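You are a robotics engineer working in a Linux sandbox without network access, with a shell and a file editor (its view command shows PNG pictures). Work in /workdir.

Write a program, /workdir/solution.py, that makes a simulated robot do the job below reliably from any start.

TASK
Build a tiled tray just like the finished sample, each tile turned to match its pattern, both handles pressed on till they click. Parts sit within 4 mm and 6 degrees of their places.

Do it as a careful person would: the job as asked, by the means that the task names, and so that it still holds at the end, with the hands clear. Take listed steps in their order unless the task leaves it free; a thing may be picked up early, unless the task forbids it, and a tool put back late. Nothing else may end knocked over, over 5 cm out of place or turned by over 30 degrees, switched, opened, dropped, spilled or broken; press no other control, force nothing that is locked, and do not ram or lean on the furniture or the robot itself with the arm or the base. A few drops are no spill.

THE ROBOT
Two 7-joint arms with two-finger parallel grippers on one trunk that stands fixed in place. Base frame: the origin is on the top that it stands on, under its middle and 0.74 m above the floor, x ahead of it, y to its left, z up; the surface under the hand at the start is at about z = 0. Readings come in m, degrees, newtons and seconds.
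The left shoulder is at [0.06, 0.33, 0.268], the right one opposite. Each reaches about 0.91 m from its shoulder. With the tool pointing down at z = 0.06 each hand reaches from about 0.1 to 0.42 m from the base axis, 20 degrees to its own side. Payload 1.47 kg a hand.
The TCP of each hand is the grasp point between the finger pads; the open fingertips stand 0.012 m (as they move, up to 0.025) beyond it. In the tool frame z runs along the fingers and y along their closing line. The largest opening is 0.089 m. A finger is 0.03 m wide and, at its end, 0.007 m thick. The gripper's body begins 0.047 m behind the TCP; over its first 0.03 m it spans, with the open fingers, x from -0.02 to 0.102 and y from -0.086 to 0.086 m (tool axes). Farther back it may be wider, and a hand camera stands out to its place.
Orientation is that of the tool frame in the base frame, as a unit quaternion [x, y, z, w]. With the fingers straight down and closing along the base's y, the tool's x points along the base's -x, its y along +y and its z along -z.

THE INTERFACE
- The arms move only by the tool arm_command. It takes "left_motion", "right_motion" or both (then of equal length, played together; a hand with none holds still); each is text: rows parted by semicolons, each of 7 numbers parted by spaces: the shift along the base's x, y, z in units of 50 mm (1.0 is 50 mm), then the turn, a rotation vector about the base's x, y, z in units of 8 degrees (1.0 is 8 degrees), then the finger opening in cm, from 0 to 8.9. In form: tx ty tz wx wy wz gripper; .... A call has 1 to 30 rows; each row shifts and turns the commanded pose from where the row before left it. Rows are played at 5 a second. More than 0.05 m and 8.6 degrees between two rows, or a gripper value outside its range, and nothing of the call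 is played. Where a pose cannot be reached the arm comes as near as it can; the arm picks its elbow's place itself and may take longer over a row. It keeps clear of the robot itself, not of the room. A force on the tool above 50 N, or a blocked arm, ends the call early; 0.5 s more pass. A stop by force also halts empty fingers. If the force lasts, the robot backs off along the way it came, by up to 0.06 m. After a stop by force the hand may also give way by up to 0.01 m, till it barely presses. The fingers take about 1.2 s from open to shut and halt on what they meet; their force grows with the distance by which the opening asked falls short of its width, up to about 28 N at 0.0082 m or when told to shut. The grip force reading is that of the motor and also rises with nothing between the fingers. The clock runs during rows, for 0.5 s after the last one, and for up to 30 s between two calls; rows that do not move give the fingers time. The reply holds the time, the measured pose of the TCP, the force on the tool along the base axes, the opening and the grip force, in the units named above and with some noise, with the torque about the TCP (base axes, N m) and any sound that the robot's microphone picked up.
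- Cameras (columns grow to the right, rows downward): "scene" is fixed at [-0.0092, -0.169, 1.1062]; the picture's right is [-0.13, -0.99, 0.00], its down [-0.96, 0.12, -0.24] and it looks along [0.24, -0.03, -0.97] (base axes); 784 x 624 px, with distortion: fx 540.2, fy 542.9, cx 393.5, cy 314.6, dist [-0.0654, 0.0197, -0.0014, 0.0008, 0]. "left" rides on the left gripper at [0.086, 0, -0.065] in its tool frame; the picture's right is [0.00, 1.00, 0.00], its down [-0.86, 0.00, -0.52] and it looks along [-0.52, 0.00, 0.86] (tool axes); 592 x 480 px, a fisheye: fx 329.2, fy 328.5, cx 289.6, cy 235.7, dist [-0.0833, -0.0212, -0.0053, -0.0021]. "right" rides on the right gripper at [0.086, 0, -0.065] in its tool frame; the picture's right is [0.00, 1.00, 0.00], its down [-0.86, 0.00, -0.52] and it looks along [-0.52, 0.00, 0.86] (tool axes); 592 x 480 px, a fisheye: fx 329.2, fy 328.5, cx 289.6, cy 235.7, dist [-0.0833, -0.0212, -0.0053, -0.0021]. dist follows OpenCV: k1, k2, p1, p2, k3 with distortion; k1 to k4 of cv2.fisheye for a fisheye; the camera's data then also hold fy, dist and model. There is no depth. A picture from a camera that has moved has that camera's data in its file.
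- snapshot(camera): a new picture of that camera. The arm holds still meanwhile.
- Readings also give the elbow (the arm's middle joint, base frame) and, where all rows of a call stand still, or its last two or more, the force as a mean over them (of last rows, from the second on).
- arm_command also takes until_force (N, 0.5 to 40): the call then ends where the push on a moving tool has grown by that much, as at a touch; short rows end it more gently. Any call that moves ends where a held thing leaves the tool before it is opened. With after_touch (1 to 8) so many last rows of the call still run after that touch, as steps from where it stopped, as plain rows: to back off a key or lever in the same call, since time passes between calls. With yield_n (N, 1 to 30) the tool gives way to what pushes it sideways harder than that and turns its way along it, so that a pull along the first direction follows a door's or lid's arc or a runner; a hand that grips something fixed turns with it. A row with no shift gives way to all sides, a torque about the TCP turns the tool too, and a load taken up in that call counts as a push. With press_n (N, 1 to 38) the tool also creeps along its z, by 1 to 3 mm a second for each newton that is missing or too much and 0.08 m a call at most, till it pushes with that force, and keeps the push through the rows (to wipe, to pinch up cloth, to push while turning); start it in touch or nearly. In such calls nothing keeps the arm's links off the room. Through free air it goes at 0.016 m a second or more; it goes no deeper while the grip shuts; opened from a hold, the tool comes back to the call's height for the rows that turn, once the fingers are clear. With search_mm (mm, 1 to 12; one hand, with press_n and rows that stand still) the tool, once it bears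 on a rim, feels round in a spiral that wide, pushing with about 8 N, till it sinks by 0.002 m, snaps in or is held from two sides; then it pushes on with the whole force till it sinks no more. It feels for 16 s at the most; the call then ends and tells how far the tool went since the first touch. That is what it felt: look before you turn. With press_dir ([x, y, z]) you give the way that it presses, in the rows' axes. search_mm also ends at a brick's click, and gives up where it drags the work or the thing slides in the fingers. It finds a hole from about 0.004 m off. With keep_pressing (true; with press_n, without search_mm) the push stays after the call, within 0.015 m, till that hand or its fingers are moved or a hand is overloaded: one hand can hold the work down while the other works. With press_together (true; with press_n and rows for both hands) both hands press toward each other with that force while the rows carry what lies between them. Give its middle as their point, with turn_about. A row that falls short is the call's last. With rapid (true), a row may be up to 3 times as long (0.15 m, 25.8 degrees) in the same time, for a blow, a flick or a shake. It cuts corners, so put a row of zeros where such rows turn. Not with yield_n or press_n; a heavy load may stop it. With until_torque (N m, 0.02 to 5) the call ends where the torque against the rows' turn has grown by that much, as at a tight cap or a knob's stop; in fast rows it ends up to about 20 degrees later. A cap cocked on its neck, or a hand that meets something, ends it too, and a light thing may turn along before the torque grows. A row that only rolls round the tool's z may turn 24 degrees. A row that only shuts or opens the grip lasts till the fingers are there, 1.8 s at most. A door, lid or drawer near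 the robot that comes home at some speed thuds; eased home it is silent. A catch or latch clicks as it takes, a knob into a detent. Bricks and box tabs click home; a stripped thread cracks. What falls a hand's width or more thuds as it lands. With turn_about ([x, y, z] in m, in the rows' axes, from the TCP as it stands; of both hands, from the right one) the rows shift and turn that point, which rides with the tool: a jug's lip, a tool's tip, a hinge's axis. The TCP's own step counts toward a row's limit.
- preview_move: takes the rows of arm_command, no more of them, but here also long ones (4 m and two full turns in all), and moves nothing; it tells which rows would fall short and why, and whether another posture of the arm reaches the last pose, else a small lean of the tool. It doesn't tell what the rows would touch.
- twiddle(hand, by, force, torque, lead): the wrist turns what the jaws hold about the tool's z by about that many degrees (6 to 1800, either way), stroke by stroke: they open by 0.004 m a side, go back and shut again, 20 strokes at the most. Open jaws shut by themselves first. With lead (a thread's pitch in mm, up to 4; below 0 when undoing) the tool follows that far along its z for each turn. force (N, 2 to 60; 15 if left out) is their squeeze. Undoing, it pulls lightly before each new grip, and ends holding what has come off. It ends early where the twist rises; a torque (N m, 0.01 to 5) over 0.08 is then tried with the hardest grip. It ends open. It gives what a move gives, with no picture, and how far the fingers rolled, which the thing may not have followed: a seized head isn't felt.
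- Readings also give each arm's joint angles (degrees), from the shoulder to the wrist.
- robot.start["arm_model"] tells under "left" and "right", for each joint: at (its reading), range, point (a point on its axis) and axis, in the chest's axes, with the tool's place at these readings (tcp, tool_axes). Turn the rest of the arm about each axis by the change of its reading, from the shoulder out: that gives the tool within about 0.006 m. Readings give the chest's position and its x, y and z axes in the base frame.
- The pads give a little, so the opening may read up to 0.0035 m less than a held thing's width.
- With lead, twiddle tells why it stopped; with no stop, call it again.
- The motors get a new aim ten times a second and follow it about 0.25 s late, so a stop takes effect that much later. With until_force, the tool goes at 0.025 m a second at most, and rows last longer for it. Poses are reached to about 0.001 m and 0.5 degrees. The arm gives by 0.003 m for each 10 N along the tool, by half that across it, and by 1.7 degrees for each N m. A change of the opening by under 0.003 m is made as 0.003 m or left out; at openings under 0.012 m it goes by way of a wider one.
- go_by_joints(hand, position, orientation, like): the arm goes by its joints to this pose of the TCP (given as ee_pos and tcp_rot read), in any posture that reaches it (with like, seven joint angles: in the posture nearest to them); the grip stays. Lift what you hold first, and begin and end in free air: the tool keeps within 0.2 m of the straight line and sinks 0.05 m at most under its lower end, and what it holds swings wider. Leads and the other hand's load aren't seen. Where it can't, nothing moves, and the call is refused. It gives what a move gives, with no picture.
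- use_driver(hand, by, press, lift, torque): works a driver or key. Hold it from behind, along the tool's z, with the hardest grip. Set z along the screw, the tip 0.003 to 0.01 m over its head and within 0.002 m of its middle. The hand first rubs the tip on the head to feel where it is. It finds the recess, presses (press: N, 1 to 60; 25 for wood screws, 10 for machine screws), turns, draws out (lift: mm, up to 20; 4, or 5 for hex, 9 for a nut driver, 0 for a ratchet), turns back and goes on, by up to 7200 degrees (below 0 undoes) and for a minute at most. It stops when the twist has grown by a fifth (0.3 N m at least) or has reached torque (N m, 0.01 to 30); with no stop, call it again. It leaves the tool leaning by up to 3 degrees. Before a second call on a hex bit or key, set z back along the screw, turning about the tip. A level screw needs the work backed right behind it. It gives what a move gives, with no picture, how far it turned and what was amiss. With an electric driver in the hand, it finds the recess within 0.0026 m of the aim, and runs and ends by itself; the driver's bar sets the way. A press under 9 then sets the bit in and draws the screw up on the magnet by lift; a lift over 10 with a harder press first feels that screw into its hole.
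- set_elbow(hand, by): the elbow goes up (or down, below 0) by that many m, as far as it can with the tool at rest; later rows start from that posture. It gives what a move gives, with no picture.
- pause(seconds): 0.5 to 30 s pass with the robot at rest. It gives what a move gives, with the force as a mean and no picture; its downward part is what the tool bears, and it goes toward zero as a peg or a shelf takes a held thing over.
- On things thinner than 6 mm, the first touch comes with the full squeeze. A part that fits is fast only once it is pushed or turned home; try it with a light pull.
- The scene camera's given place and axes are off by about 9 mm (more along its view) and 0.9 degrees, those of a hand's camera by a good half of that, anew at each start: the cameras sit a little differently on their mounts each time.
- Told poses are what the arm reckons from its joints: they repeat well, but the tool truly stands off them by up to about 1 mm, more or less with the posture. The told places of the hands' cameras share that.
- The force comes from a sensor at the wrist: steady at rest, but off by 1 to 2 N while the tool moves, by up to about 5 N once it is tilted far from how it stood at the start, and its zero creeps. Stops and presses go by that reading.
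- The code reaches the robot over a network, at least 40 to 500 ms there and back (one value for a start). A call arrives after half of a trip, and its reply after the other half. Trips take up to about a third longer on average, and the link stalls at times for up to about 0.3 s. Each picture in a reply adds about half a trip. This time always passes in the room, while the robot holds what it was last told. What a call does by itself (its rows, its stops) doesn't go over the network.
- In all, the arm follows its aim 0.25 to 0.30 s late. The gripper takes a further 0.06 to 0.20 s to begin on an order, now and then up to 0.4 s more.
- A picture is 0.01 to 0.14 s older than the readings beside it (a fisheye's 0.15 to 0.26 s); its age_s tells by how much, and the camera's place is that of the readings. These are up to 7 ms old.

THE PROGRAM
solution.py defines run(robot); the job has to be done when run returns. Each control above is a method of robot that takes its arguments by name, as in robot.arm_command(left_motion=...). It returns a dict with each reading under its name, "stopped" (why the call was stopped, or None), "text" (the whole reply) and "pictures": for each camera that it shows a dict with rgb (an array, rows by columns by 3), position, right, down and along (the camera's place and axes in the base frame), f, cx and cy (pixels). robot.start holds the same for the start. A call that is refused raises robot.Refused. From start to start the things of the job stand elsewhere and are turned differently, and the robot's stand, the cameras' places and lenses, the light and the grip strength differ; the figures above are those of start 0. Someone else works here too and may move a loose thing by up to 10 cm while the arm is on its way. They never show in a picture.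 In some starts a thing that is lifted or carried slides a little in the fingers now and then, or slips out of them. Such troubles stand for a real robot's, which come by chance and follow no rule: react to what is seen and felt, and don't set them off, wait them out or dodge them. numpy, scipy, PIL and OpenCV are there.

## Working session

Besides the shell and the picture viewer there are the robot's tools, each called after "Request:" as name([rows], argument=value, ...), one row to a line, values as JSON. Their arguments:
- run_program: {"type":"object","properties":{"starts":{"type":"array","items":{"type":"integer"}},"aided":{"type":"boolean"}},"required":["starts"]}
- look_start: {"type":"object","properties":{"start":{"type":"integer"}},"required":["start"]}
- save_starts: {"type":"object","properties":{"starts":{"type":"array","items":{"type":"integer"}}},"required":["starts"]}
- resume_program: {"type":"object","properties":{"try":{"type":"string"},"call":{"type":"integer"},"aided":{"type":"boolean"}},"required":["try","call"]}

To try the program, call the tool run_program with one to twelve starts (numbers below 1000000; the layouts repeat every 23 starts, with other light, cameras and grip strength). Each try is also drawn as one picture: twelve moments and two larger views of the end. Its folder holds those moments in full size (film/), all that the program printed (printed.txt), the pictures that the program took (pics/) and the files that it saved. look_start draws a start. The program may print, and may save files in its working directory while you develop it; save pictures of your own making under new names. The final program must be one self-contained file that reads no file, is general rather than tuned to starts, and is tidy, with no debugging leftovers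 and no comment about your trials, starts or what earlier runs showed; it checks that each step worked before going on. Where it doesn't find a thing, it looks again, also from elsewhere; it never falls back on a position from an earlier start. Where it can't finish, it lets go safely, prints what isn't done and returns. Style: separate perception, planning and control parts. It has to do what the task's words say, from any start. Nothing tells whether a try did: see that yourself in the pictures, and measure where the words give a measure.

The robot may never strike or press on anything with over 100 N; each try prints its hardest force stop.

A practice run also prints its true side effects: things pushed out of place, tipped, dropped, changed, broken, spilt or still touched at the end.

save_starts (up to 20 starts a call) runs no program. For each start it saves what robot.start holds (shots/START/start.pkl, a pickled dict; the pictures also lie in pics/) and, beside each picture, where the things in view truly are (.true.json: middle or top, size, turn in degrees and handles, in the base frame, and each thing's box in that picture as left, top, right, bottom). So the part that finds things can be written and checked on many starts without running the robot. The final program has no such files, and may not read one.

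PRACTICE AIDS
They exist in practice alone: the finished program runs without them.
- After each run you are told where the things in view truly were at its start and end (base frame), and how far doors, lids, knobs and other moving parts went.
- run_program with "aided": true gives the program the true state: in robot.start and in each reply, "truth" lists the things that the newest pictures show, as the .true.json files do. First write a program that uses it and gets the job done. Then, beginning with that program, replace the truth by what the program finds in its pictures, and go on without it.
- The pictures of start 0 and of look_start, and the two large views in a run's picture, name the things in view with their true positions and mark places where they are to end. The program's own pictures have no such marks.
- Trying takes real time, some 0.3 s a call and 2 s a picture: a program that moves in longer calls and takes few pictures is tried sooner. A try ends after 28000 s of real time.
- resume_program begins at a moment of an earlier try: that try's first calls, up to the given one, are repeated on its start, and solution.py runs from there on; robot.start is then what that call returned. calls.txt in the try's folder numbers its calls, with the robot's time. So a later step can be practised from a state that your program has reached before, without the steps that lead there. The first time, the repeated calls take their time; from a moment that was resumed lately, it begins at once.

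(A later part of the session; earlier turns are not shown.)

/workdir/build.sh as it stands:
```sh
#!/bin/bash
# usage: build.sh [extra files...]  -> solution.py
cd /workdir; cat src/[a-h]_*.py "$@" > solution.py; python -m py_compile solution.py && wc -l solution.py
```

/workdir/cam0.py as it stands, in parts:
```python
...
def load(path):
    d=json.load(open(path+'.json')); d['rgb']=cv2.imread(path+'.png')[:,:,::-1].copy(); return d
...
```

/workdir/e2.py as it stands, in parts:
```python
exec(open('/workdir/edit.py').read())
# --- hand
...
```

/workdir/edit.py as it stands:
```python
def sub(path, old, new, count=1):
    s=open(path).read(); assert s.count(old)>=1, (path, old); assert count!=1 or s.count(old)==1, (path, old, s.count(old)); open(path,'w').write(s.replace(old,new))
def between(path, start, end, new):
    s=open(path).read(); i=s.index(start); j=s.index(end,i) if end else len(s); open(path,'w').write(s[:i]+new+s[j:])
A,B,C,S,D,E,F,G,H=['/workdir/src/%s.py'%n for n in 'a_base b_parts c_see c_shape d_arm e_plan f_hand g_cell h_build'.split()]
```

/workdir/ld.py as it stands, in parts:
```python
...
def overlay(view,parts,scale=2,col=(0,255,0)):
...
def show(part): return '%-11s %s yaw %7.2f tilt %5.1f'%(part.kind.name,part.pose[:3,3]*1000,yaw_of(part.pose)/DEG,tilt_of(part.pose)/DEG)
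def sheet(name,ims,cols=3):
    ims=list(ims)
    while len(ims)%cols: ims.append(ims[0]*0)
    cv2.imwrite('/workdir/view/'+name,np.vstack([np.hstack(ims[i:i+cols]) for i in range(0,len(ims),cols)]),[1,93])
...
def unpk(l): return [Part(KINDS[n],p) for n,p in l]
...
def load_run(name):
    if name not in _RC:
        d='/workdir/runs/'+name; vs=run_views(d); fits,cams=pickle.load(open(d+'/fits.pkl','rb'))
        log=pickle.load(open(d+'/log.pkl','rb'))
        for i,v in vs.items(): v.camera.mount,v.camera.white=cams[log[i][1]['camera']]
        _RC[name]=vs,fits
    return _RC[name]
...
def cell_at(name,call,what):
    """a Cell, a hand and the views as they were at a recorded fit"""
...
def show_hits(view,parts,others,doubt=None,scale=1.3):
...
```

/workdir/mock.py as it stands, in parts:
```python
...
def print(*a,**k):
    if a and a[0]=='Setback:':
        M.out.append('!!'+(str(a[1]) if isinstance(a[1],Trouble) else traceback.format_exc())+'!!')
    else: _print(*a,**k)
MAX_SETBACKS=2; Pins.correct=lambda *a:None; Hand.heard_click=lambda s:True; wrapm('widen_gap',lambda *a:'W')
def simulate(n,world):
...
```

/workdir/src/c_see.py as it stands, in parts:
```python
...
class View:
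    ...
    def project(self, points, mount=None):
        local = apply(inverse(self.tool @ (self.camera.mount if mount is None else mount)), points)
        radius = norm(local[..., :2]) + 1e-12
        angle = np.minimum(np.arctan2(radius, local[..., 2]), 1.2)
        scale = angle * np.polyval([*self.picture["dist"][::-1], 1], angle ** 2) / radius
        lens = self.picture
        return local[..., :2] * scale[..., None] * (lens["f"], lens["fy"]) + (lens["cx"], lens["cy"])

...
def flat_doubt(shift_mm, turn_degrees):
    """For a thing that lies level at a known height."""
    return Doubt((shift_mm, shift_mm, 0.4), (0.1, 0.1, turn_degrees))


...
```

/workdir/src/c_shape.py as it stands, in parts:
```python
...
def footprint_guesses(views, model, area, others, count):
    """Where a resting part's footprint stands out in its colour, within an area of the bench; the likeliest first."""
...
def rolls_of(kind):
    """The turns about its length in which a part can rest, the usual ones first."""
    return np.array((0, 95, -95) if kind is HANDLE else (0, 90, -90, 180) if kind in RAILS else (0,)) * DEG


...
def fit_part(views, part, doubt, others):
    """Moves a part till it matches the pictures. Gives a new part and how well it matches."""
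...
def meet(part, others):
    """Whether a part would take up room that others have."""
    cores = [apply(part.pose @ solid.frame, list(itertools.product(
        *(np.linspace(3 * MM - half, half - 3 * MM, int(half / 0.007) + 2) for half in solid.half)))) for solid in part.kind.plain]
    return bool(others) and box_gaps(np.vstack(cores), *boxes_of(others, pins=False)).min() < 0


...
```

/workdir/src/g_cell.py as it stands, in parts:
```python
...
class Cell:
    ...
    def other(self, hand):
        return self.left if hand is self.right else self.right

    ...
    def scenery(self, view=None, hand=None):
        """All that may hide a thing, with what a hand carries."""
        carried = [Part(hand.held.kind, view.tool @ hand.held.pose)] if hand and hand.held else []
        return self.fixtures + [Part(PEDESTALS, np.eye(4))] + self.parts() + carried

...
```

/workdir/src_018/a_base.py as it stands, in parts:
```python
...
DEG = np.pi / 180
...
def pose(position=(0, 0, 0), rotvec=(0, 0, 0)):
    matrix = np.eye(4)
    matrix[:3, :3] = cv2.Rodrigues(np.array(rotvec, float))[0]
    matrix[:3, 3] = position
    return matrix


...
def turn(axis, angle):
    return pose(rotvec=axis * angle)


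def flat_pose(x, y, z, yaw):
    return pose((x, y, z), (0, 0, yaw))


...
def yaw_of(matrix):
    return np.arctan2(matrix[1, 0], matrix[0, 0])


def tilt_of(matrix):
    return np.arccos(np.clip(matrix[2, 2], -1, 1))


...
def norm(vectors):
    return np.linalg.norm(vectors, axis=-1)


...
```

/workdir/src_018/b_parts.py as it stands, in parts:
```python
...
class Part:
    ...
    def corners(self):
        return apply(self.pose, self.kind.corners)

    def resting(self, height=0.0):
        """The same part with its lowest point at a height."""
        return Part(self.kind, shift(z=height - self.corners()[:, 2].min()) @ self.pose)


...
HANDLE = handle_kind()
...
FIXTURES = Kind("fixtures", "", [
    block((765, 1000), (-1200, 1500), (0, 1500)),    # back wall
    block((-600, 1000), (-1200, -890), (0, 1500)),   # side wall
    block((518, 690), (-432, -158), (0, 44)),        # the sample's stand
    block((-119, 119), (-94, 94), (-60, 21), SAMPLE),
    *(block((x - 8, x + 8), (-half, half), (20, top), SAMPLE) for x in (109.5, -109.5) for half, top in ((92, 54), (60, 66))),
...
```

```bash
cd /workdir; grep -n "take_stock\|loose handle" runs/018_start25/trace.txt | cut -c1-110 | head -70; for r in runs/018_*; do echo $r $(grep "take_stock <" $r/trace.txt | sed 's/.*missing//' | sort | uniq -c | tr '\n' ' '); done; cat ld.py t64.py
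```

```text
39:       take_stock <g missing ['handle']
46:          loose handle [ 319.27 -430.66   40.25] y-0.19 t0.0
80:       take_stock <g missing []
87:          loose handle [ 319.39 -430.34   40.26] y-0.06 t0.0
88:          loose handle [ 347.53 -559.01   40.02] y50.87 t0.0
278:       take_stock <g missing []
285:          loose handle [ 319.54 -430.34   40.56] y0.04 t0.0
286:          loose handle [ 355.97 -560.23   40.04] y55.06 t0.0
352:       take_stock <g missing ['handle']
359:          loose handle [ 319.53 -430.24   40.55] y-0.03 t0.0
395:       take_stock <g missing ['handle']
402:          loose handle [ 320.04 -430.21   40.28] y-0.05 t0.0
436:       take_stock <g missing []
443:          loose handle [ 319.21 -430.15   40.42] y-0.08 t0.0
444:          loose handle [ 358.02 -561.66   40.12] y56.13 t0.0
499:       take_stock <g missing ['handle']
506:          loose handle [ 319.47 -430.5    40.05] y0.02 t0.0
542:       take_stock <g missing ['handle']
549:          loose handle [ 318.59 -430.35   39.77] y-0.07 t0.0
583:       take_stock <g missing []
590:          loose handle [ 319.76 -430.01   40.5 ] y-0.01 t0.0
591:          loose handle [ 354.25 -561.76   40.05] y55.56 t0.0
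665:       take_stock <g missing ['handle']
672:          loose handle [ 319.41 -430.42   40.27] y-0.20 t0.0
706:       take_stock <g missing []
713:          loose handle [ 319.56 -430.3    39.8 ] y-0.02 t0.0
714:          loose handle [ 345.36 -563.04   40.03] y50.87 t0.0
768:       take_stock <g missing []
775:          loose handle [ 319.12 -430.65   40.26] y-0.15 t0.0
776:          loose handle [ 355.07 -562.77   40.02] y55.93 t0.0
829:       take_stock <g missing []
836:          loose handle [ 319.22 -430.51   40.33] y-0.04 t0.0
837:          loose handle [ 355.63 -562.3    40.01] y56.06 t0.0
926:       take_stock <g missing ['handle']
933:          loose handle [ 319.12 -430.5    40.23] y-0.11 t0.0
969:       take_stock <g missing ['handle']
976:          loose handle [ 319.59 -429.99   40.4 ] y0.05 t0.0
1010:       take_stock <g missing []
1017:          loose handle [ 319.23 -430.23   40.41] y-0.01 t0.0
1018:          loose handle [ 351.51 -560.68   40.06] y54.80 t0.0
1129:       take_stock <g missing []
1138:          loose handle [ 319.36 -430.5    40.23] y-0.07 t0.0
1139:          loose handle [ 350.76 -559.05   40.04] y52.64 t0.0
1218:       take_stock <g missing []
1228:          loose handle [ 319.67 -430.36   40.49] y-0.17 t0.0
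1229:          loose handle [ 352.97 -559.9    40.04] y55.34 t0.0
1313:       take_stock <g missing []
1323:          loose handle [ 319.62 -430.38   40.52] y0.02 t0.0
1324:          loose handle [ 350.29 -559.53   40.01] y54.49 t0.0
1385:       take_stock <g missing []
1395:          loose handle [ 319.25 -430.42   40.33] y0.02 t0.0
1396:          loose handle [ 359.31 -562.25   40.08] y56.14 t0.0
1487:       take_stock <g missing []
1498:          loose handle [ 319.77 -430.16   40.2 ] y0.11 t0.0
1499:          loose handle [ 358.42 -561.19   40.07] y55.76 t0.0
1615:       take_stock <g missing ['handle']
1628:          loose handle [ 319.48 -430.37   40.38] y0.09 t0.0
1656:       take_stock <g missing []
1669:          loose handle [ 319.53 -430.86   39.85] y-0.07 t0.0
1670:          loose handle [ 348.2  -562.87   40.04] y55.60 t0.0
1780:       take_stock <g missing ['handle']
1795:          loose handle [ 319.58 -430.16   40.34] y0.08 t0.0
1821:       take_stock <g missing []
1836:          loose handle [ 319.48 -430.07   40.44] y0.06 t0.0
1837:          loose handle [ 346.37 -555.31   40.03] y48.73 t0.0
1957:       take_stock <g missing []
1974:          loose handle [ 319.67 -430.18   40.48] y-0.11 t0.0
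1975:          loose handle [ 353.64 -562.35   40.01] y55.86 t0.0
2030:       take_stock <g missing []
2047:          loose handle [ 319.47 -430.42   40.37] y-0.08 t0.0
runs/018_start14 1 ['short rail'] 3 ['tray bottom'] 11 []
runs/018_start17 14 []
runs/018_start24 5 []
runs/018_start25 18 ['handle'] 21 []
runs/018_start26 6 []
runs/018_start27 15 []
runs/018_start28 16 []
runs/018_start29 11 []
runs/018_start32 7 []
runs/018_start33 3 ['corner tile'] 7 []
runs/018_start42 11 []
runs/018_start43 3 []
import glob,os
os.environ.setdefault('OMP_NUM_THREADS','1'); os.environ.setdefault('OPENBLAS_NUM_THREADS','1')
for f in sorted(glob.glob('/workdir/src/[a-h]_*.py')): exec(compile(open(f).read(),f,'exec'))
import pickle,time,json,sys
np.set_printoptions(precision=2,suppress=True,linewidth=180)
def load_pic(path):
    p=json.load(open(path[:-4]+'.json')); p['rgb']=cv2.imread(path)[...,::-1].copy(); return p
def pic_view(path,cam,opening=.0888):
    p=load_pic(path); axes=Rotation.from_matrix(np.array([p['right'],p['down'],p['along']]).T).as_matrix()
    pos=np.array(p['position'])-axes@NOMINAL_MOUNT[:3,:3].T@NOMINAL_MOUNT[:3,3]
    return View(p,cam,pos,opening)
def truth(s):
    th={}
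    for c in ('scene','left','right'):
        for t in json.load(open(f'/workdir/shots/{s%23}/pics/000_{c}.true.json'))['things']: th[(t['name'],tuple(t['centre']))]=t
    return list(th.values())
def overlay(view,parts,scale=2,col=(0,255,0)):
    im=cv2.resize(np.ascontiguousarray(view.picture['rgb'][...,::-1]),None,fx=scale,fy=scale,interpolation=cv2.INTER_CUBIC)
    for part in parts:
        eye=apply(inverse(part.pose),view.eye)
        for so in part.kind.solids:
            for a,b in so.outline(eye)[0]:
                n=int(norm(a-b)/.003)+2; P=view.project(apply(part.pose,np.linspace(a,b,n)))
                for u,v in (P+.5)*scale-.5:
                    if 0<=u<im.shape[1]-1 and 0<=v<im.shape[0]-1: im[int(round(v)),int(round(u))]=col
    return im
import re
def run5_views(s,cam):
    fs=sorted(glob.glob(f'/workdir/runs/005_start{s}/pics/*_right.png'))[1:]
    lines=open(f'/workdir/runs/005_start{s}/printed.txt').read().split('\n')
    ps=[np.array(re.search(r'p\[(.*?)\]',lines[i-1]).group(1).split(),float)/1000 for i,l in enumerate(lines) if 'snap' in l and ' r p[' in lines[i-1]]
    assert len(ps)==len(fs)==16
    return [View(load_pic(f),cam,p,w) for f,p,w in zip(fs,ps,[.0888]*12+[.062,.03,.016,0])]
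def survey_data(s):
    cams=pickle.load(open('/workdir/cams.pkl','rb')); cam=Camera(); cam.mount,cam.white,ry=cams[s]
    vs=run5_views(s,cam); return vs[6:12],ry,vs[12:]
def run4_views():
    cam=survey_data(0)[0][0].camera; last=None; vs=[]
    for e in pickle.load(open('/workdir/runs/004_start0/log.pkl','rb')):
        for r in e:
            if not isinstance(r,dict): continue
            if 'right_ee_pos' in r: last=r
            p=r if 'rgb' in r else (r.get('pictures') or {}).get('right')
            if p and last: vs.append(View(p,cam,last['right_ee_pos'],last['right_gripper_width']))
    return vs
def show(part): return '%-11s %s yaw %7.2f tilt %5.1f'%(part.kind.name,part.pose[:3,3]*1000,yaw_of(part.pose)/DEG,tilt_of(part.pose)/DEG)
def sheet(name,ims,cols=3):
    ims=list(ims)
    while len(ims)%cols: ims.append(ims[0]*0)
    cv2.imwrite('/workdir/view/'+name,np.vstack([np.hstack(ims[i:i+cols]) for i in range(0,len(ims),cols)]),[1,93])
import re
def run_views(d):
    """call number -> view, with the calibrated camera"""
    log=pickle.load(open(d+'/log.pkl','rb')); cams={'left':Camera(),'right':Camera()}; vs={}; last=None
    tr=open(d+'/trace.txt').read(); files=[f for f in sorted(glob.glob(d+'/pics/*.png'),key=lambda f:int(os.path.basename(f).split('_')[0])) if '/000_' not in f]
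    for m in re.finditer(r'snap \d+\n\s+calibrate <calibrate True \[(.*?)\] \[(.*?)\]',tr):
        n=int(re.findall(r'#(\d+) snap',tr[:m.start()+8])[-1]); side=log[n][1]['camera']
        cams[side].mount=NOMINAL_MOUNT@pose(*(np.array(g.split(),float)/1000 for g in m.groups()))
    for i,(name,kw,r) in enumerate(log):
        if isinstance(r,str): continue
        if 'right_ee_pos' in r: last=r
        if name=='snapshot':
            c=kw['camera']; vs[i]=View(load_pic(files.pop(0)),cams[c],last[c+'_ee_pos'],last[c+'_gripper_width'])
    for c in cams.values():
        mine=[v for v in vs.values() if v.camera is c][:7]
        if mine: c.white=bench_colour(mine)
    return vs
KINDS={k.name:k for k in (*TILES,*RAILS,HANDLE,BOARD,RACK,FIXTURES,PEDESTALS)}
def unpk(l): return [Part(KINDS[n],p) for n,p in l]
_RC={}
def load_run(name):
    if name not in _RC:
        d='/workdir/runs/'+name; vs=run_views(d); fits,cams=pickle.load(open(d+'/fits.pkl','rb'))
        log=pickle.load(open(d+'/log.pkl','rb'))
        for i,v in vs.items(): v.camera.mount,v.camera.white=cams[log[i][1]['camera']]
        _RC[name]=vs,fits
    return _RC[name]
class _R: pass
def cell_at(name,call,what):
    """a Cell, a hand and the views as they were at a recorded fit"""
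    vs,fits=load_run(name); f=[f for n,c,f in fits if n==what and c==call][0]
    r=_R(); r.start=pickle.load(open('/workdir/shots/0/start.pkl','rb')); c=Cell(r); sc=unpk(f['scenery'])
    c.fixtures=[p for p in sc if p.kind is FIXTURES]; c.rack=[p for p in sc if p.kind is RACK][0]; c.area=BENCH_TOP+(0,c.rack.pose[1,3])
    n=0
    if f['tray']:
        tp=unpk(f['tray']); c.tray=Tray(tp[0]); n=len(tp)
        for p in tp[1:]: min((s for s in c.tray.slots if s.kind is p.kind),key=lambda s:norm(s.start[:3,3]-c.tray.local(p)[:3,3])).part=p
    c.loose=sc[3+n:]; h=c.right
    if f.get('held'): h.held=unpk(f['held'])[0]; h.held_width=f.get('width',0)
    return c,h,[vs[i] for i in f['views']]
def show_hits(view,parts,others,doubt=None,scale=1.3):
    im=cv2.resize(np.ascontiguousarray(view.picture['rgb'][...,::-1]),None,fx=scale,fy=scale,interpolation=cv2.INTER_CUBIC)
    doubt=doubt or flat_doubt(2,1); others=[o for o in others if o not in parts]
    pr=Profiles([view],parts,others,doubt,doubt.frame_for(parts[0]),3,.0007)
    P=np.vstack([outline_points(view,p,parts,others)[0] for p in parts]); hits=pr.steps[:,abs(pr.offsets)<=1].max(1); lev=pr.leverage().max(1)
    for (u,v),h,w in zip((view.project(P)+.5)*scale-.5,hits,pr.weights): cv2.circle(im,(int(u),int(v)),1+int(w>.5),(int(255*(1-h)),int(255*h),int(255*(1-h))),-1)
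    cv2.putText(im,str((hits@pr.leverage()).round(2)),(5,20),0,.6,(0,255,255),2)
    return im
exec(open('/workdir/ld.py').read())
# all surveys of a run with the present code
for name in sys.argv[1:]:
    vs,fits=load_run(name); prev=[]
    calls=[c for n,c,f in fits if n=='take_stock']
    for call in calls[:int(os.environ.get("N",99))]:
        c,h,views=cell_at(name,call,'take_stock'); t=time.time()
        before=sum(1 for s in c.tray.slots if s.part) if c.tray else 0
        miss=c.take_stock(views,[])
        odd=[show(p) for p in c.loose if tilt_of(p.pose)>1*DEG and p.kind in TILES or (p.kind in TILES and min(abs(p.pose[2,3]-z) for z in (.009,.017))>.0015) or in_the_way([c.tray.bottom.pose],p,.002)]
        print(name[9:],call,'slots',before,'->',sum(1 for s in c.tray.slots if s.part),'miss',miss,'%.0fs'%(time.time()-t),odd,[round(tilt_of(p.pose)/DEG) for p in c.loose if p.kind not in TILES],flush=True)
    _RC.clear()
```

```bash
cd /workdir; cat > t78.py <<'E'
exec(open('/workdir/ld.py').read())
name='018_start25'; vs,fits=load_run(name); calls=[c for n,c,f in fits if n=='take_stock']
ims=[]
for call in calls[:3]:
    c,h,views=cell_at(name,call,'take_stock')
    p=Part(HANDLE,flat_pose(.353,-.561,.04,55*DEG))
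    near=sorted(views,key=lambda v:norm(v.eye-p.pose[:3,3]))[:2]
    for v in near:
        im=overlay(v,[p],2); u=v.project(p.pose[:3,3])*2; x=int(np.clip(u[0]-250,0,1184-500)); y=int(np.clip(u[1]-200,0,960-400)); ims.append(im[y:y+400,x:x+500])
sheet('a.jpg',ims)
E
timeout 300 python t78.py
```

```text
(no output)
```

View /workdir/view/a.jpg

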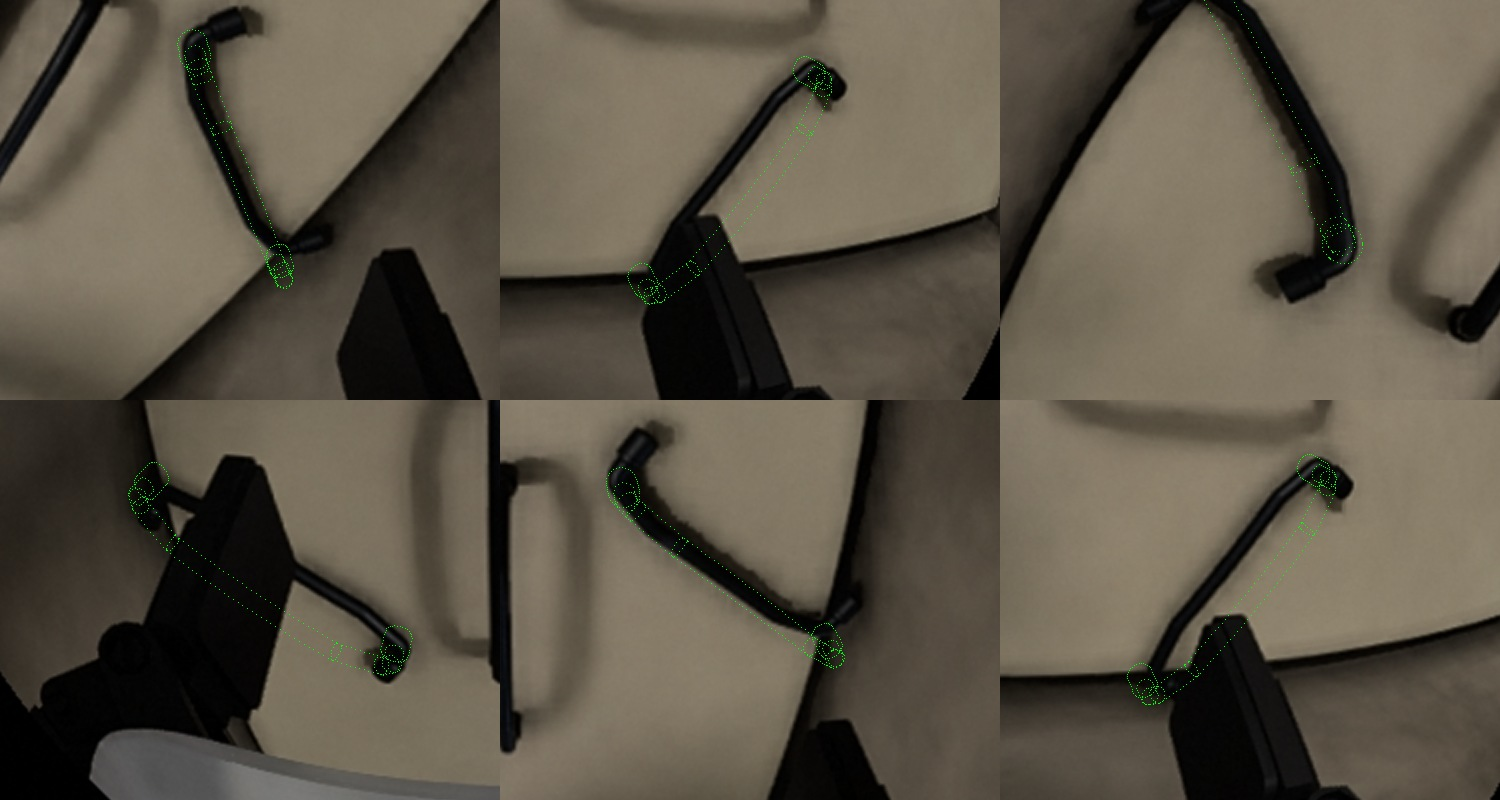

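```bash
cd /workdir; cat > t79.py <<'E'
exec(open('/workdir/ld.py').read())
W=pickle.load(open('/workdir/worlds.pkl','rb'))
for n in range(23):
    ps=unpk(W[n]); ry=ps[0].pose[1,3]
    print(n,'ry %.2f'%ry,['%s %.0f %.0f y%.0f t%.0f edge %.0f'%(p.kind.name[0],p.pose[0,3]*1000,p.pose[1,3]*1000,yaw_of(p.pose)/DEG,tilt_of(p.pose)/DEG,(p.corners()[:,1].min()-ry+.865)*1000) for p in ps if p.kind is HANDLE])
a=cv2.imread('/workdir/runs/018_start25/pics/000_scene.png'); b=cv2.imread('/workdir/shots/2/pics/000_scene.png')
cv2.imwrite('/workdir/view/a.jpg',np.hstack([a,b]))
E
timeout 300 python t79.py; ls runs/018_start25/ runs/018_start25/film
```

```text
0 ry -0.05 ['h 213 -729 y1 t0 edge 180', 'h 412 -804 y178 t95 edge 70']
1 ry 0.25 ['h 471 -458 y5 t87 edge 152', 'h 377 -529 y-176 t87 edge 43']
2 ry 0.24 ['h 320 -430 y-0 t0 edge 184', 'h 351 -551 y-123 t87 edge -29']
3 ry 0.25 ['h 251 -544 y-24 t87 edge 42', 'h 444 -417 y4 t0 edge 186']
4 ry 0.31 ['h 322 -401 y171 t0 edge 138', 'h 444 -530 y-2 t87 edge 22']
5 ry 0.05 ['h 159 -713 y-22 t87 edge 72', 'h 293 -622 y155 t87 edge 116']
6 ry -0.05 ['h 370 -724 y178 t0 edge 181', 'h 358 -819 y-136 t95 edge 5']
7 ry 0.35 ['h 311 -379 y3 t95 edge 129', 'h 268 -481 y15 t95 edge 16']
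8 ry 0.25 ['h 367 -535 y-29 t95 edge 46', 'h 436 -522 y-26 t95 edge 63']
9 ry 0.25 ['h 442 -446 y11 t95 edge 154', 'h 197 -418 y25 t0 edge 154']
10 ry -0.15 ['h 355 -825 y176 t0 edge 178', 'h 281 -896 y158 t95 edge 49']
11 ry 0.35 ['h 399 -308 y176 t87 edge 160', 'h 401 -463 y41 t87 edge 1']
12 ry 0.26 ['h 269 -550 y-150 t87 edge -22', 'h 147 -461 y4 t87 edge 138']
13 ry 0.05 ['h 415 -761 y-12 t95 edge 40', 'h 303 -620 y-2 t95 edge 189']
14 ry 0.05 ['h 298 -654 y-2 t95 edge 154', 'h 239 -704 y147 t95 edge 29']
15 ry 0.25 ['h 324 -528 y-29 t95 edge 49', 'h 321 -422 y3 t0 edge 179']
16 ry 0.25 ['h 372 -564 y5 t95 edge 44', 'h 311 -413 y-178 t95 edge 160']
17 ry 0.05 ['h 466 -491 y-105 t95 edge 229', 'h 298 -717 y160 t95 edge 33']
18 ry -0.06 ['h 212 -730 y-162 t95 edge 126', 'h 437 -759 y-161 t95 edge 96']
19 ry 0.25 ['h 382 -434 y170 t95 edge 129', 'h 285 -521 y166 t95 edge 35']
20 ry -0.16 ['h 413 -823 y10 t0 edge 175', 'h 356 -875 y2 t0 edge 135']
21 ry 0.35 ['h 370 -397 y4 t0 edge 107', 'h 347 -320 y-13 t95 edge 181']
22 ry -0.06 ['h 253 -725 y3 t0 edge 184', 'h 281 -819 y133 t95 edge 8']
runs/018_start25/:
calls.txt
film
film.png
fits.pkl
log.pkl
pics
printed.txt
solution.py
trace.txt

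runs/018_start25/film:
00_0s.png
01_71s.png
02_195s.png
03_309s.png
04_507s.png
05_910s.png
06_1332s.png
07_1728s.png
08_2183s.png
09_2712s.png
10_3337s.png
11_4032s.png
```

View /workdir/view/a.jpg

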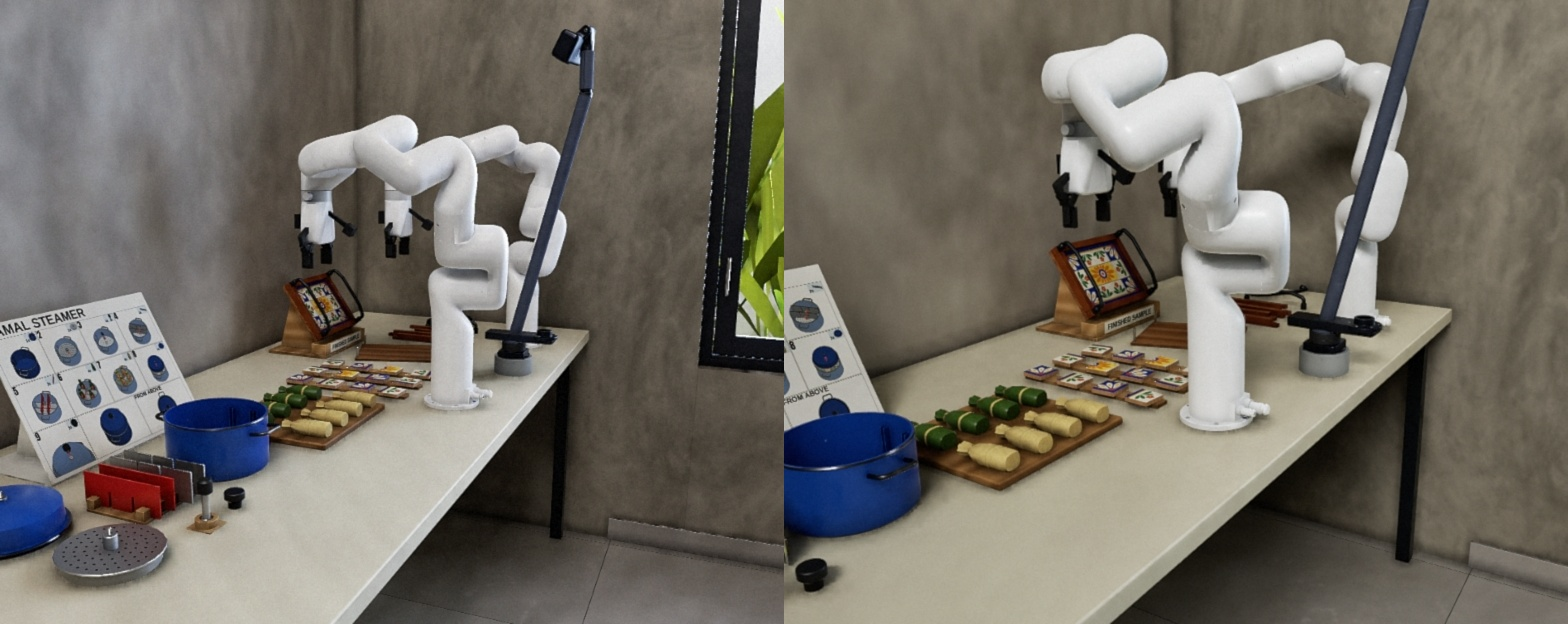

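```bash
cd /workdir; cat > t80.py <<'E'
exec(open('/workdir/ld.py').read())
name='018_start25'; vs,fits=load_run(name); calls=[c for n,c,f in fits if n=='take_stock']
ims=[]
for call in calls[:4]:
    c,h,views=cell_at(name,call,'take_stock'); c.loose=[]; others=c.scenery()+[Part(HANDLE,flat_pose(.3193,-.4305,.04,0))]
    print(call)
    for roll in rolls_of(HANDLE):
        model=Part(HANDLE,turn(X,roll)).resting(0)
        for g in footprint_guesses(views,model,c.area,others,7):
            p,m=fit_part(views,g,flat_doubt(4,2.5),others)
            if m>.3: print('  ',round(roll/DEG),show(g),'->',show(p),'%.2f'%m)
            if m>.3 and roll and len(ims)<6 and norm(p.pose[:2,3]-(.35,-.55))<.03:
                near=sorted(views,key=lambda v:norm(v.eye-p.pose[:3,3]))[:3]
                for v in near:
                    im=show_hits(v,[p],others,flat_doubt(4,2.5),2); u=v.project(p.pose[:3,3])*2; x=int(np.clip(u[0]-250,0,1184-500)); y=int(np.clip(u[1]-200,0,960-400)); ims.append(im[y:y+400,x:x+500])
sheet('a.jpg',ims)
E
timeout 500 python t80.py
```

```text
34
   0 handle      [ 320.   -430.55   40.  ] yaw    0.00 tilt   0.0 -> handle      [ 319.44 -430.71   40.05] yaw   -0.19 tilt   0.0 1.00
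   0 handle      [ 344.   -316.55   40.  ] yaw    0.00 tilt   0.0 -> handle      [ 345.14 -309.6    40.01] yaw    0.61 tilt   0.0 0.31
   95 handle      [ 347.   -553.55    5.96] yaw -124.00 tilt  95.0 -> handle      [ 349.91 -551.29    6.31] yaw -124.30 tilt  95.0 0.96
   -95 handle      [ 347.   -553.55    5.96] yaw   56.00 tilt  95.0 -> handle      [ 349.91 -551.29    6.31] yaw   55.70 tilt  95.0 0.96
54
   0 handle      [ 350.   -556.55   40.  ] yaw   52.00 tilt   0.0 -> handle      [ 347.52 -559.01   40.02] yaw   50.87 tilt   0.0 0.66
   0 handle      [ 359.   -544.55   40.  ] yaw   52.00 tilt   0.0 -> handle      [ 351.   -554.59   40.02] yaw   50.22 tilt   0.0 0.65
   0 handle      [ 308.   -430.55   40.  ] yaw    0.00 tilt   0.0 -> handle      [ 318.21 -430.26   40.03] yaw   -0.01 tilt   0.0 1.00
   95 handle      [ 350.   -553.55    5.96] yaw -124.00 tilt  95.0 -> handle      [ 349.79 -551.26    6.25] yaw -124.40 tilt  95.0 0.88
   -95 handle      [ 350.   -553.55    5.96] yaw   56.00 tilt  95.0 -> handle      [ 349.79 -551.26    6.25] yaw   55.60 tilt  95.0 0.88
176
   0 handle      [ 314.   -430.55   40.  ] yaw    0.00 tilt   0.0 -> handle      [ 318.92 -430.36   40.09] yaw    0.03 tilt   0.0 1.00
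   0 handle      [ 359.   -559.55   40.  ] yaw   56.00 tilt   0.0 -> handle      [ 355.97 -560.23   40.04] yaw   55.06 tilt   0.0 0.71
   95 handle      [ 350.   -553.55    5.96] yaw -124.00 tilt  95.0 -> handle      [ 349.83 -551.08    6.41] yaw -124.01 tilt  95.0 0.87
   95 handle      [ 365.   -130.55    5.96] yaw    8.00 tilt  95.0 -> handle      [ 367.25 -133.68    5.79] yaw    9.58 tilt  95.0 0.37
   -95 handle      [ 350.   -553.55    5.96] yaw   56.00 tilt  95.0 -> handle      [ 349.83 -551.08    6.41] yaw   55.99 tilt  95.0 0.87
   -95 handle      [ 365.   -130.55    5.96] yaw -172.00 tilt  95.0 -> handle      [ 367.25 -133.68    5.79] yaw -170.42 tilt  95.0 0.37
215
   0 handle      [ 314.   -430.55   40.  ] yaw    0.00 tilt   0.0 -> handle      [ 318.57 -430.27   40.1 ] yaw   -0.11 tilt   0.0 1.00
   0 handle      [ 611.   -193.55   40.  ] yaw    0.00 tilt   0.0 -> handle      [ 616.56 -192.74   40.  ] yaw   -0.46 tilt   0.0 0.45
   95 handle      [ 347.   -553.55    5.96] yaw -124.00 tilt  95.0 -> handle      [ 349.92 -551.08    6.36] yaw -124.00 tilt  95.0 0.86
   95 handle      [ 362.   -130.55    5.96] yaw    8.00 tilt  95.0 -> handle      [ 366.74 -133.43    5.77] yaw    8.47 tilt  95.0 0.32
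   95 handle      [ 383.   -487.55    5.96] yaw   68.00 tilt  95.0 -> handle      [ 385.03 -489.17    6.01] yaw   65.39 tilt  95.0 0.31
   95 handle      [ 455.   -502.55    5.96] yaw  176.00 tilt  95.0 -> handle      [ 456.71 -502.82    5.99] yaw  176.51 tilt  95.0 0.31
   -95 handle      [ 347.   -553.55    5.96] yaw   56.00 tilt  95.0 -> handle      [ 349.92 -551.08    6.36] yaw   56.00 tilt  95.0 0.86
   -95 handle      [ 362.   -130.55    5.96] yaw -172.00 tilt  95.0 -> handle      [ 366.74 -133.43    5.77] yaw -171.53 tilt  95.0 0.32
   -95 handle      [ 383.   -487.55    5.96] yaw -112.00 tilt  95.0 -> handle      [ 385.03 -489.17    6.01] yaw -114.61 tilt  95.0 0.31
   -95 handle      [ 455.   -502.55    5.96] yaw   -4.00 tilt  95.0 -> handle      [ 456.71 -502.82    5.99] yaw   -3.49 tilt  95.0 0.31
```

```bash
cd /workdir; cat > e3.py <<'E'
exec(open('/workdir/edit.py').read())
sub(S,'''    """Whether a part would take up room that others have."""
''','''    """Whether a part would take up room that others have. The fixtures' bounds are too rough to count."""
    others = [other for other in others if other.kind is not FIXTURES]
''')
E
python e3.py; ./build.sh dev.py
sed -i 's/^MAX_SETBACKS=2; Pins.correct=lambda \*a:None;/MAX_SETBACKS=2; Pins.correct=lambda *a:None; Hand.nodding_torque=0.;/' mock.py
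(timeout 1500 python mock.py 0 1 2 3 4 5 6 7 8 9 10 11 > o1.txt 2>&1 &) ; (timeout 1500 python mock.py 12 13 14 15 16 17 18 19 20 21 22 > o2.txt 2>&1 &); sleep 420; cat o1.txt o2.txt
```

```text
2457 solution.py
 0 ry -0.05 cal7 l l/14 c b b c c b b c b f f b > > > s > > > s h h <> <> P P | calls 395 high 0.23 29s
 1 ry 0.25 cal7 l SLIDE[-4.  2.] l C cal7 B B C C B B C B/14 F F B/14 v B > > > s > > > s h/3 <> <> h/3 <> <> P P | calls 437 high 0.29 35s
 2 ry 0.24 cal7 l SLIDE[-3.  3.] l C cal7 B B C C B B C B/14 F F B/14 v B > > > s > > > s h h/3 <> <> P P | calls 419 high 0.30 32s
 3 ry 0.25 cal7 l SLIDE[5. 2.] l C cal7 B B C C B B C B/14 F F B/14 v B > > > s > > > s h h/3 <> <> P P | calls 419 high 0.23 31s
 4 ry 0.31 cal7 l SLIDE[0. 0.] l C cal7 B B C C B B/14 C B/14 F F B/14 > > > s > > > s h h/8 <> <> P P | calls 407 high 0.22 29s
 5 ry 0.05 cal7 l SLIDE[0. 3.] l c v c b b c/3 c b b c b f f b > > > s > > > s h/3 <> <> h/3 <> <> P P | calls 430 high 0.23 30s
 6 ry -0.05 cal7 l SLIDE[ 9. -8.] l c b b c c b b c b f f b > > > s > > > s h h <> <> P P | calls 403 high 0.23 26s
 7 ry 0.35 cal7 l SLIDE[4. 0.] l C cal7 B B C C B B/14 C B/14 F F B/24 > > > s > > > s h <> <> h <> <> P P | calls 418 high 0.22 31s
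 8 ry 0.25 cal7 l l/14 C cal7 B B C C B B C B/14 F F B/14 > > > s > > > s h <> <> h <> <> P P | calls 422 high 0.30 32s
 9 ry 0.25 cal7 l l F cal7 v C B B C C B B C B/14 F F B/14 v B > > > s > > > s h h <> <> P P | calls 424 high 0.23 29s
10 ry -0.15 cal7 l SLIDE[-5. -3.] l c b b c c b b c b f f b/14 > > > s > > > s h h <> <> P P | calls 402 high 0.23 23s
11 ry 0.35 cal7 l SLIDE[-5. -2.] l C cal7 B B C C B B/14 C B/14 F F B/14 > > > s > > > s h/3 <> <> h/3 <> <> P P | calls 422 high 0.23 31s
12 ry 0.26 cal7 l SLIDE[1. 0.] l C cal7 B B C C B B C B/14 F F B/14 v B > > > s > > > s h/3 <> <> h/27 <> <> P P | calls 434 high 0.29 37s
13 ry 0.05 cal7 l SLIDE[6. 3.] l b v c b b c c b b c b f f b > > > s > > > s h <> <> h <> <> P P | calls 428 high 0.30 33s
14 ry 0.05 cal7 l SLIDE[ 3. -3.] l/17 c b b c c b b c b f f b > > > s > > > s h <> <> h <> <> P P | calls 410 high 0.30 30s
15 ry 0.25 cal7 l SLIDE[ 4. -3.] l C cal7 B B C C B B C B/14 F F B/14 v B > > > s > > > s h h <> <> P P | calls 424 high 0.22 29s
16 ry 0.25 cal7 l SLIDE[-1.  0.] l C cal7 B B C C B B C B/14 F F B/14 > > > s > > > s h <> <> h RANGE [nan nan nan nan nan nan nan] [ 0.37 -0.56  0.08] from [ 40.   8. -75. 145.  14.  34. -52.] in ['rise', 'pick', 'w'] <> <> P P | calls 424 high 0.30 30s
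17 ry 0.05 cal7 l SLIDE[ 4. -5.] l c b b c c b b c b f f b > > > s > > > s h <> <> h <> <> P P | calls 412 high 0.30 31s
18 ry -0.06 cal7 l l v SLIDE[  9. -12.] l c b b c c b b c b f f b > > > s > > > s h <> <> h <> <> P P | calls 431 high 0.23 28s
19 ry 0.25 cal7 l SLIDE[2. 4.] l C cal7 B B C C RANGE [nan nan nan nan nan nan nan] [0.46 0.34 0.09] from [ 76.   8. -76. 144.  13.  35.  78.] in ['rise', 'pick', 'w'] B B C B/14 F F B/14 > > > s > > > s h <> <> h <> <> P P | calls 422 high 0.29 33s
20 ry -0.16 cal7 l SLIDE[-5. -3.] l c b b c c b b c b f f b/14 > > > s > > > s h h P P | calls 381 high 0.14 21s
21 ry 0.35 cal7 l s v SLIDE[7. 0.] l C cal7 v C B B C C B B/14 C B/14 F F B/24 > > > s > > > s h h <> <> P P | calls 432 high 0.22 30s
22 ry -0.06 cal7 l SLIDE[ 6. -8.] l c b b c c b b c b f f b > > > s > > > s h h <> <> P P | calls 403 high 0.23 24s
```

```bash
cd /workdir; cp -r src src_019; cp solution.py sol_019.py
```

```text
(no output)
```

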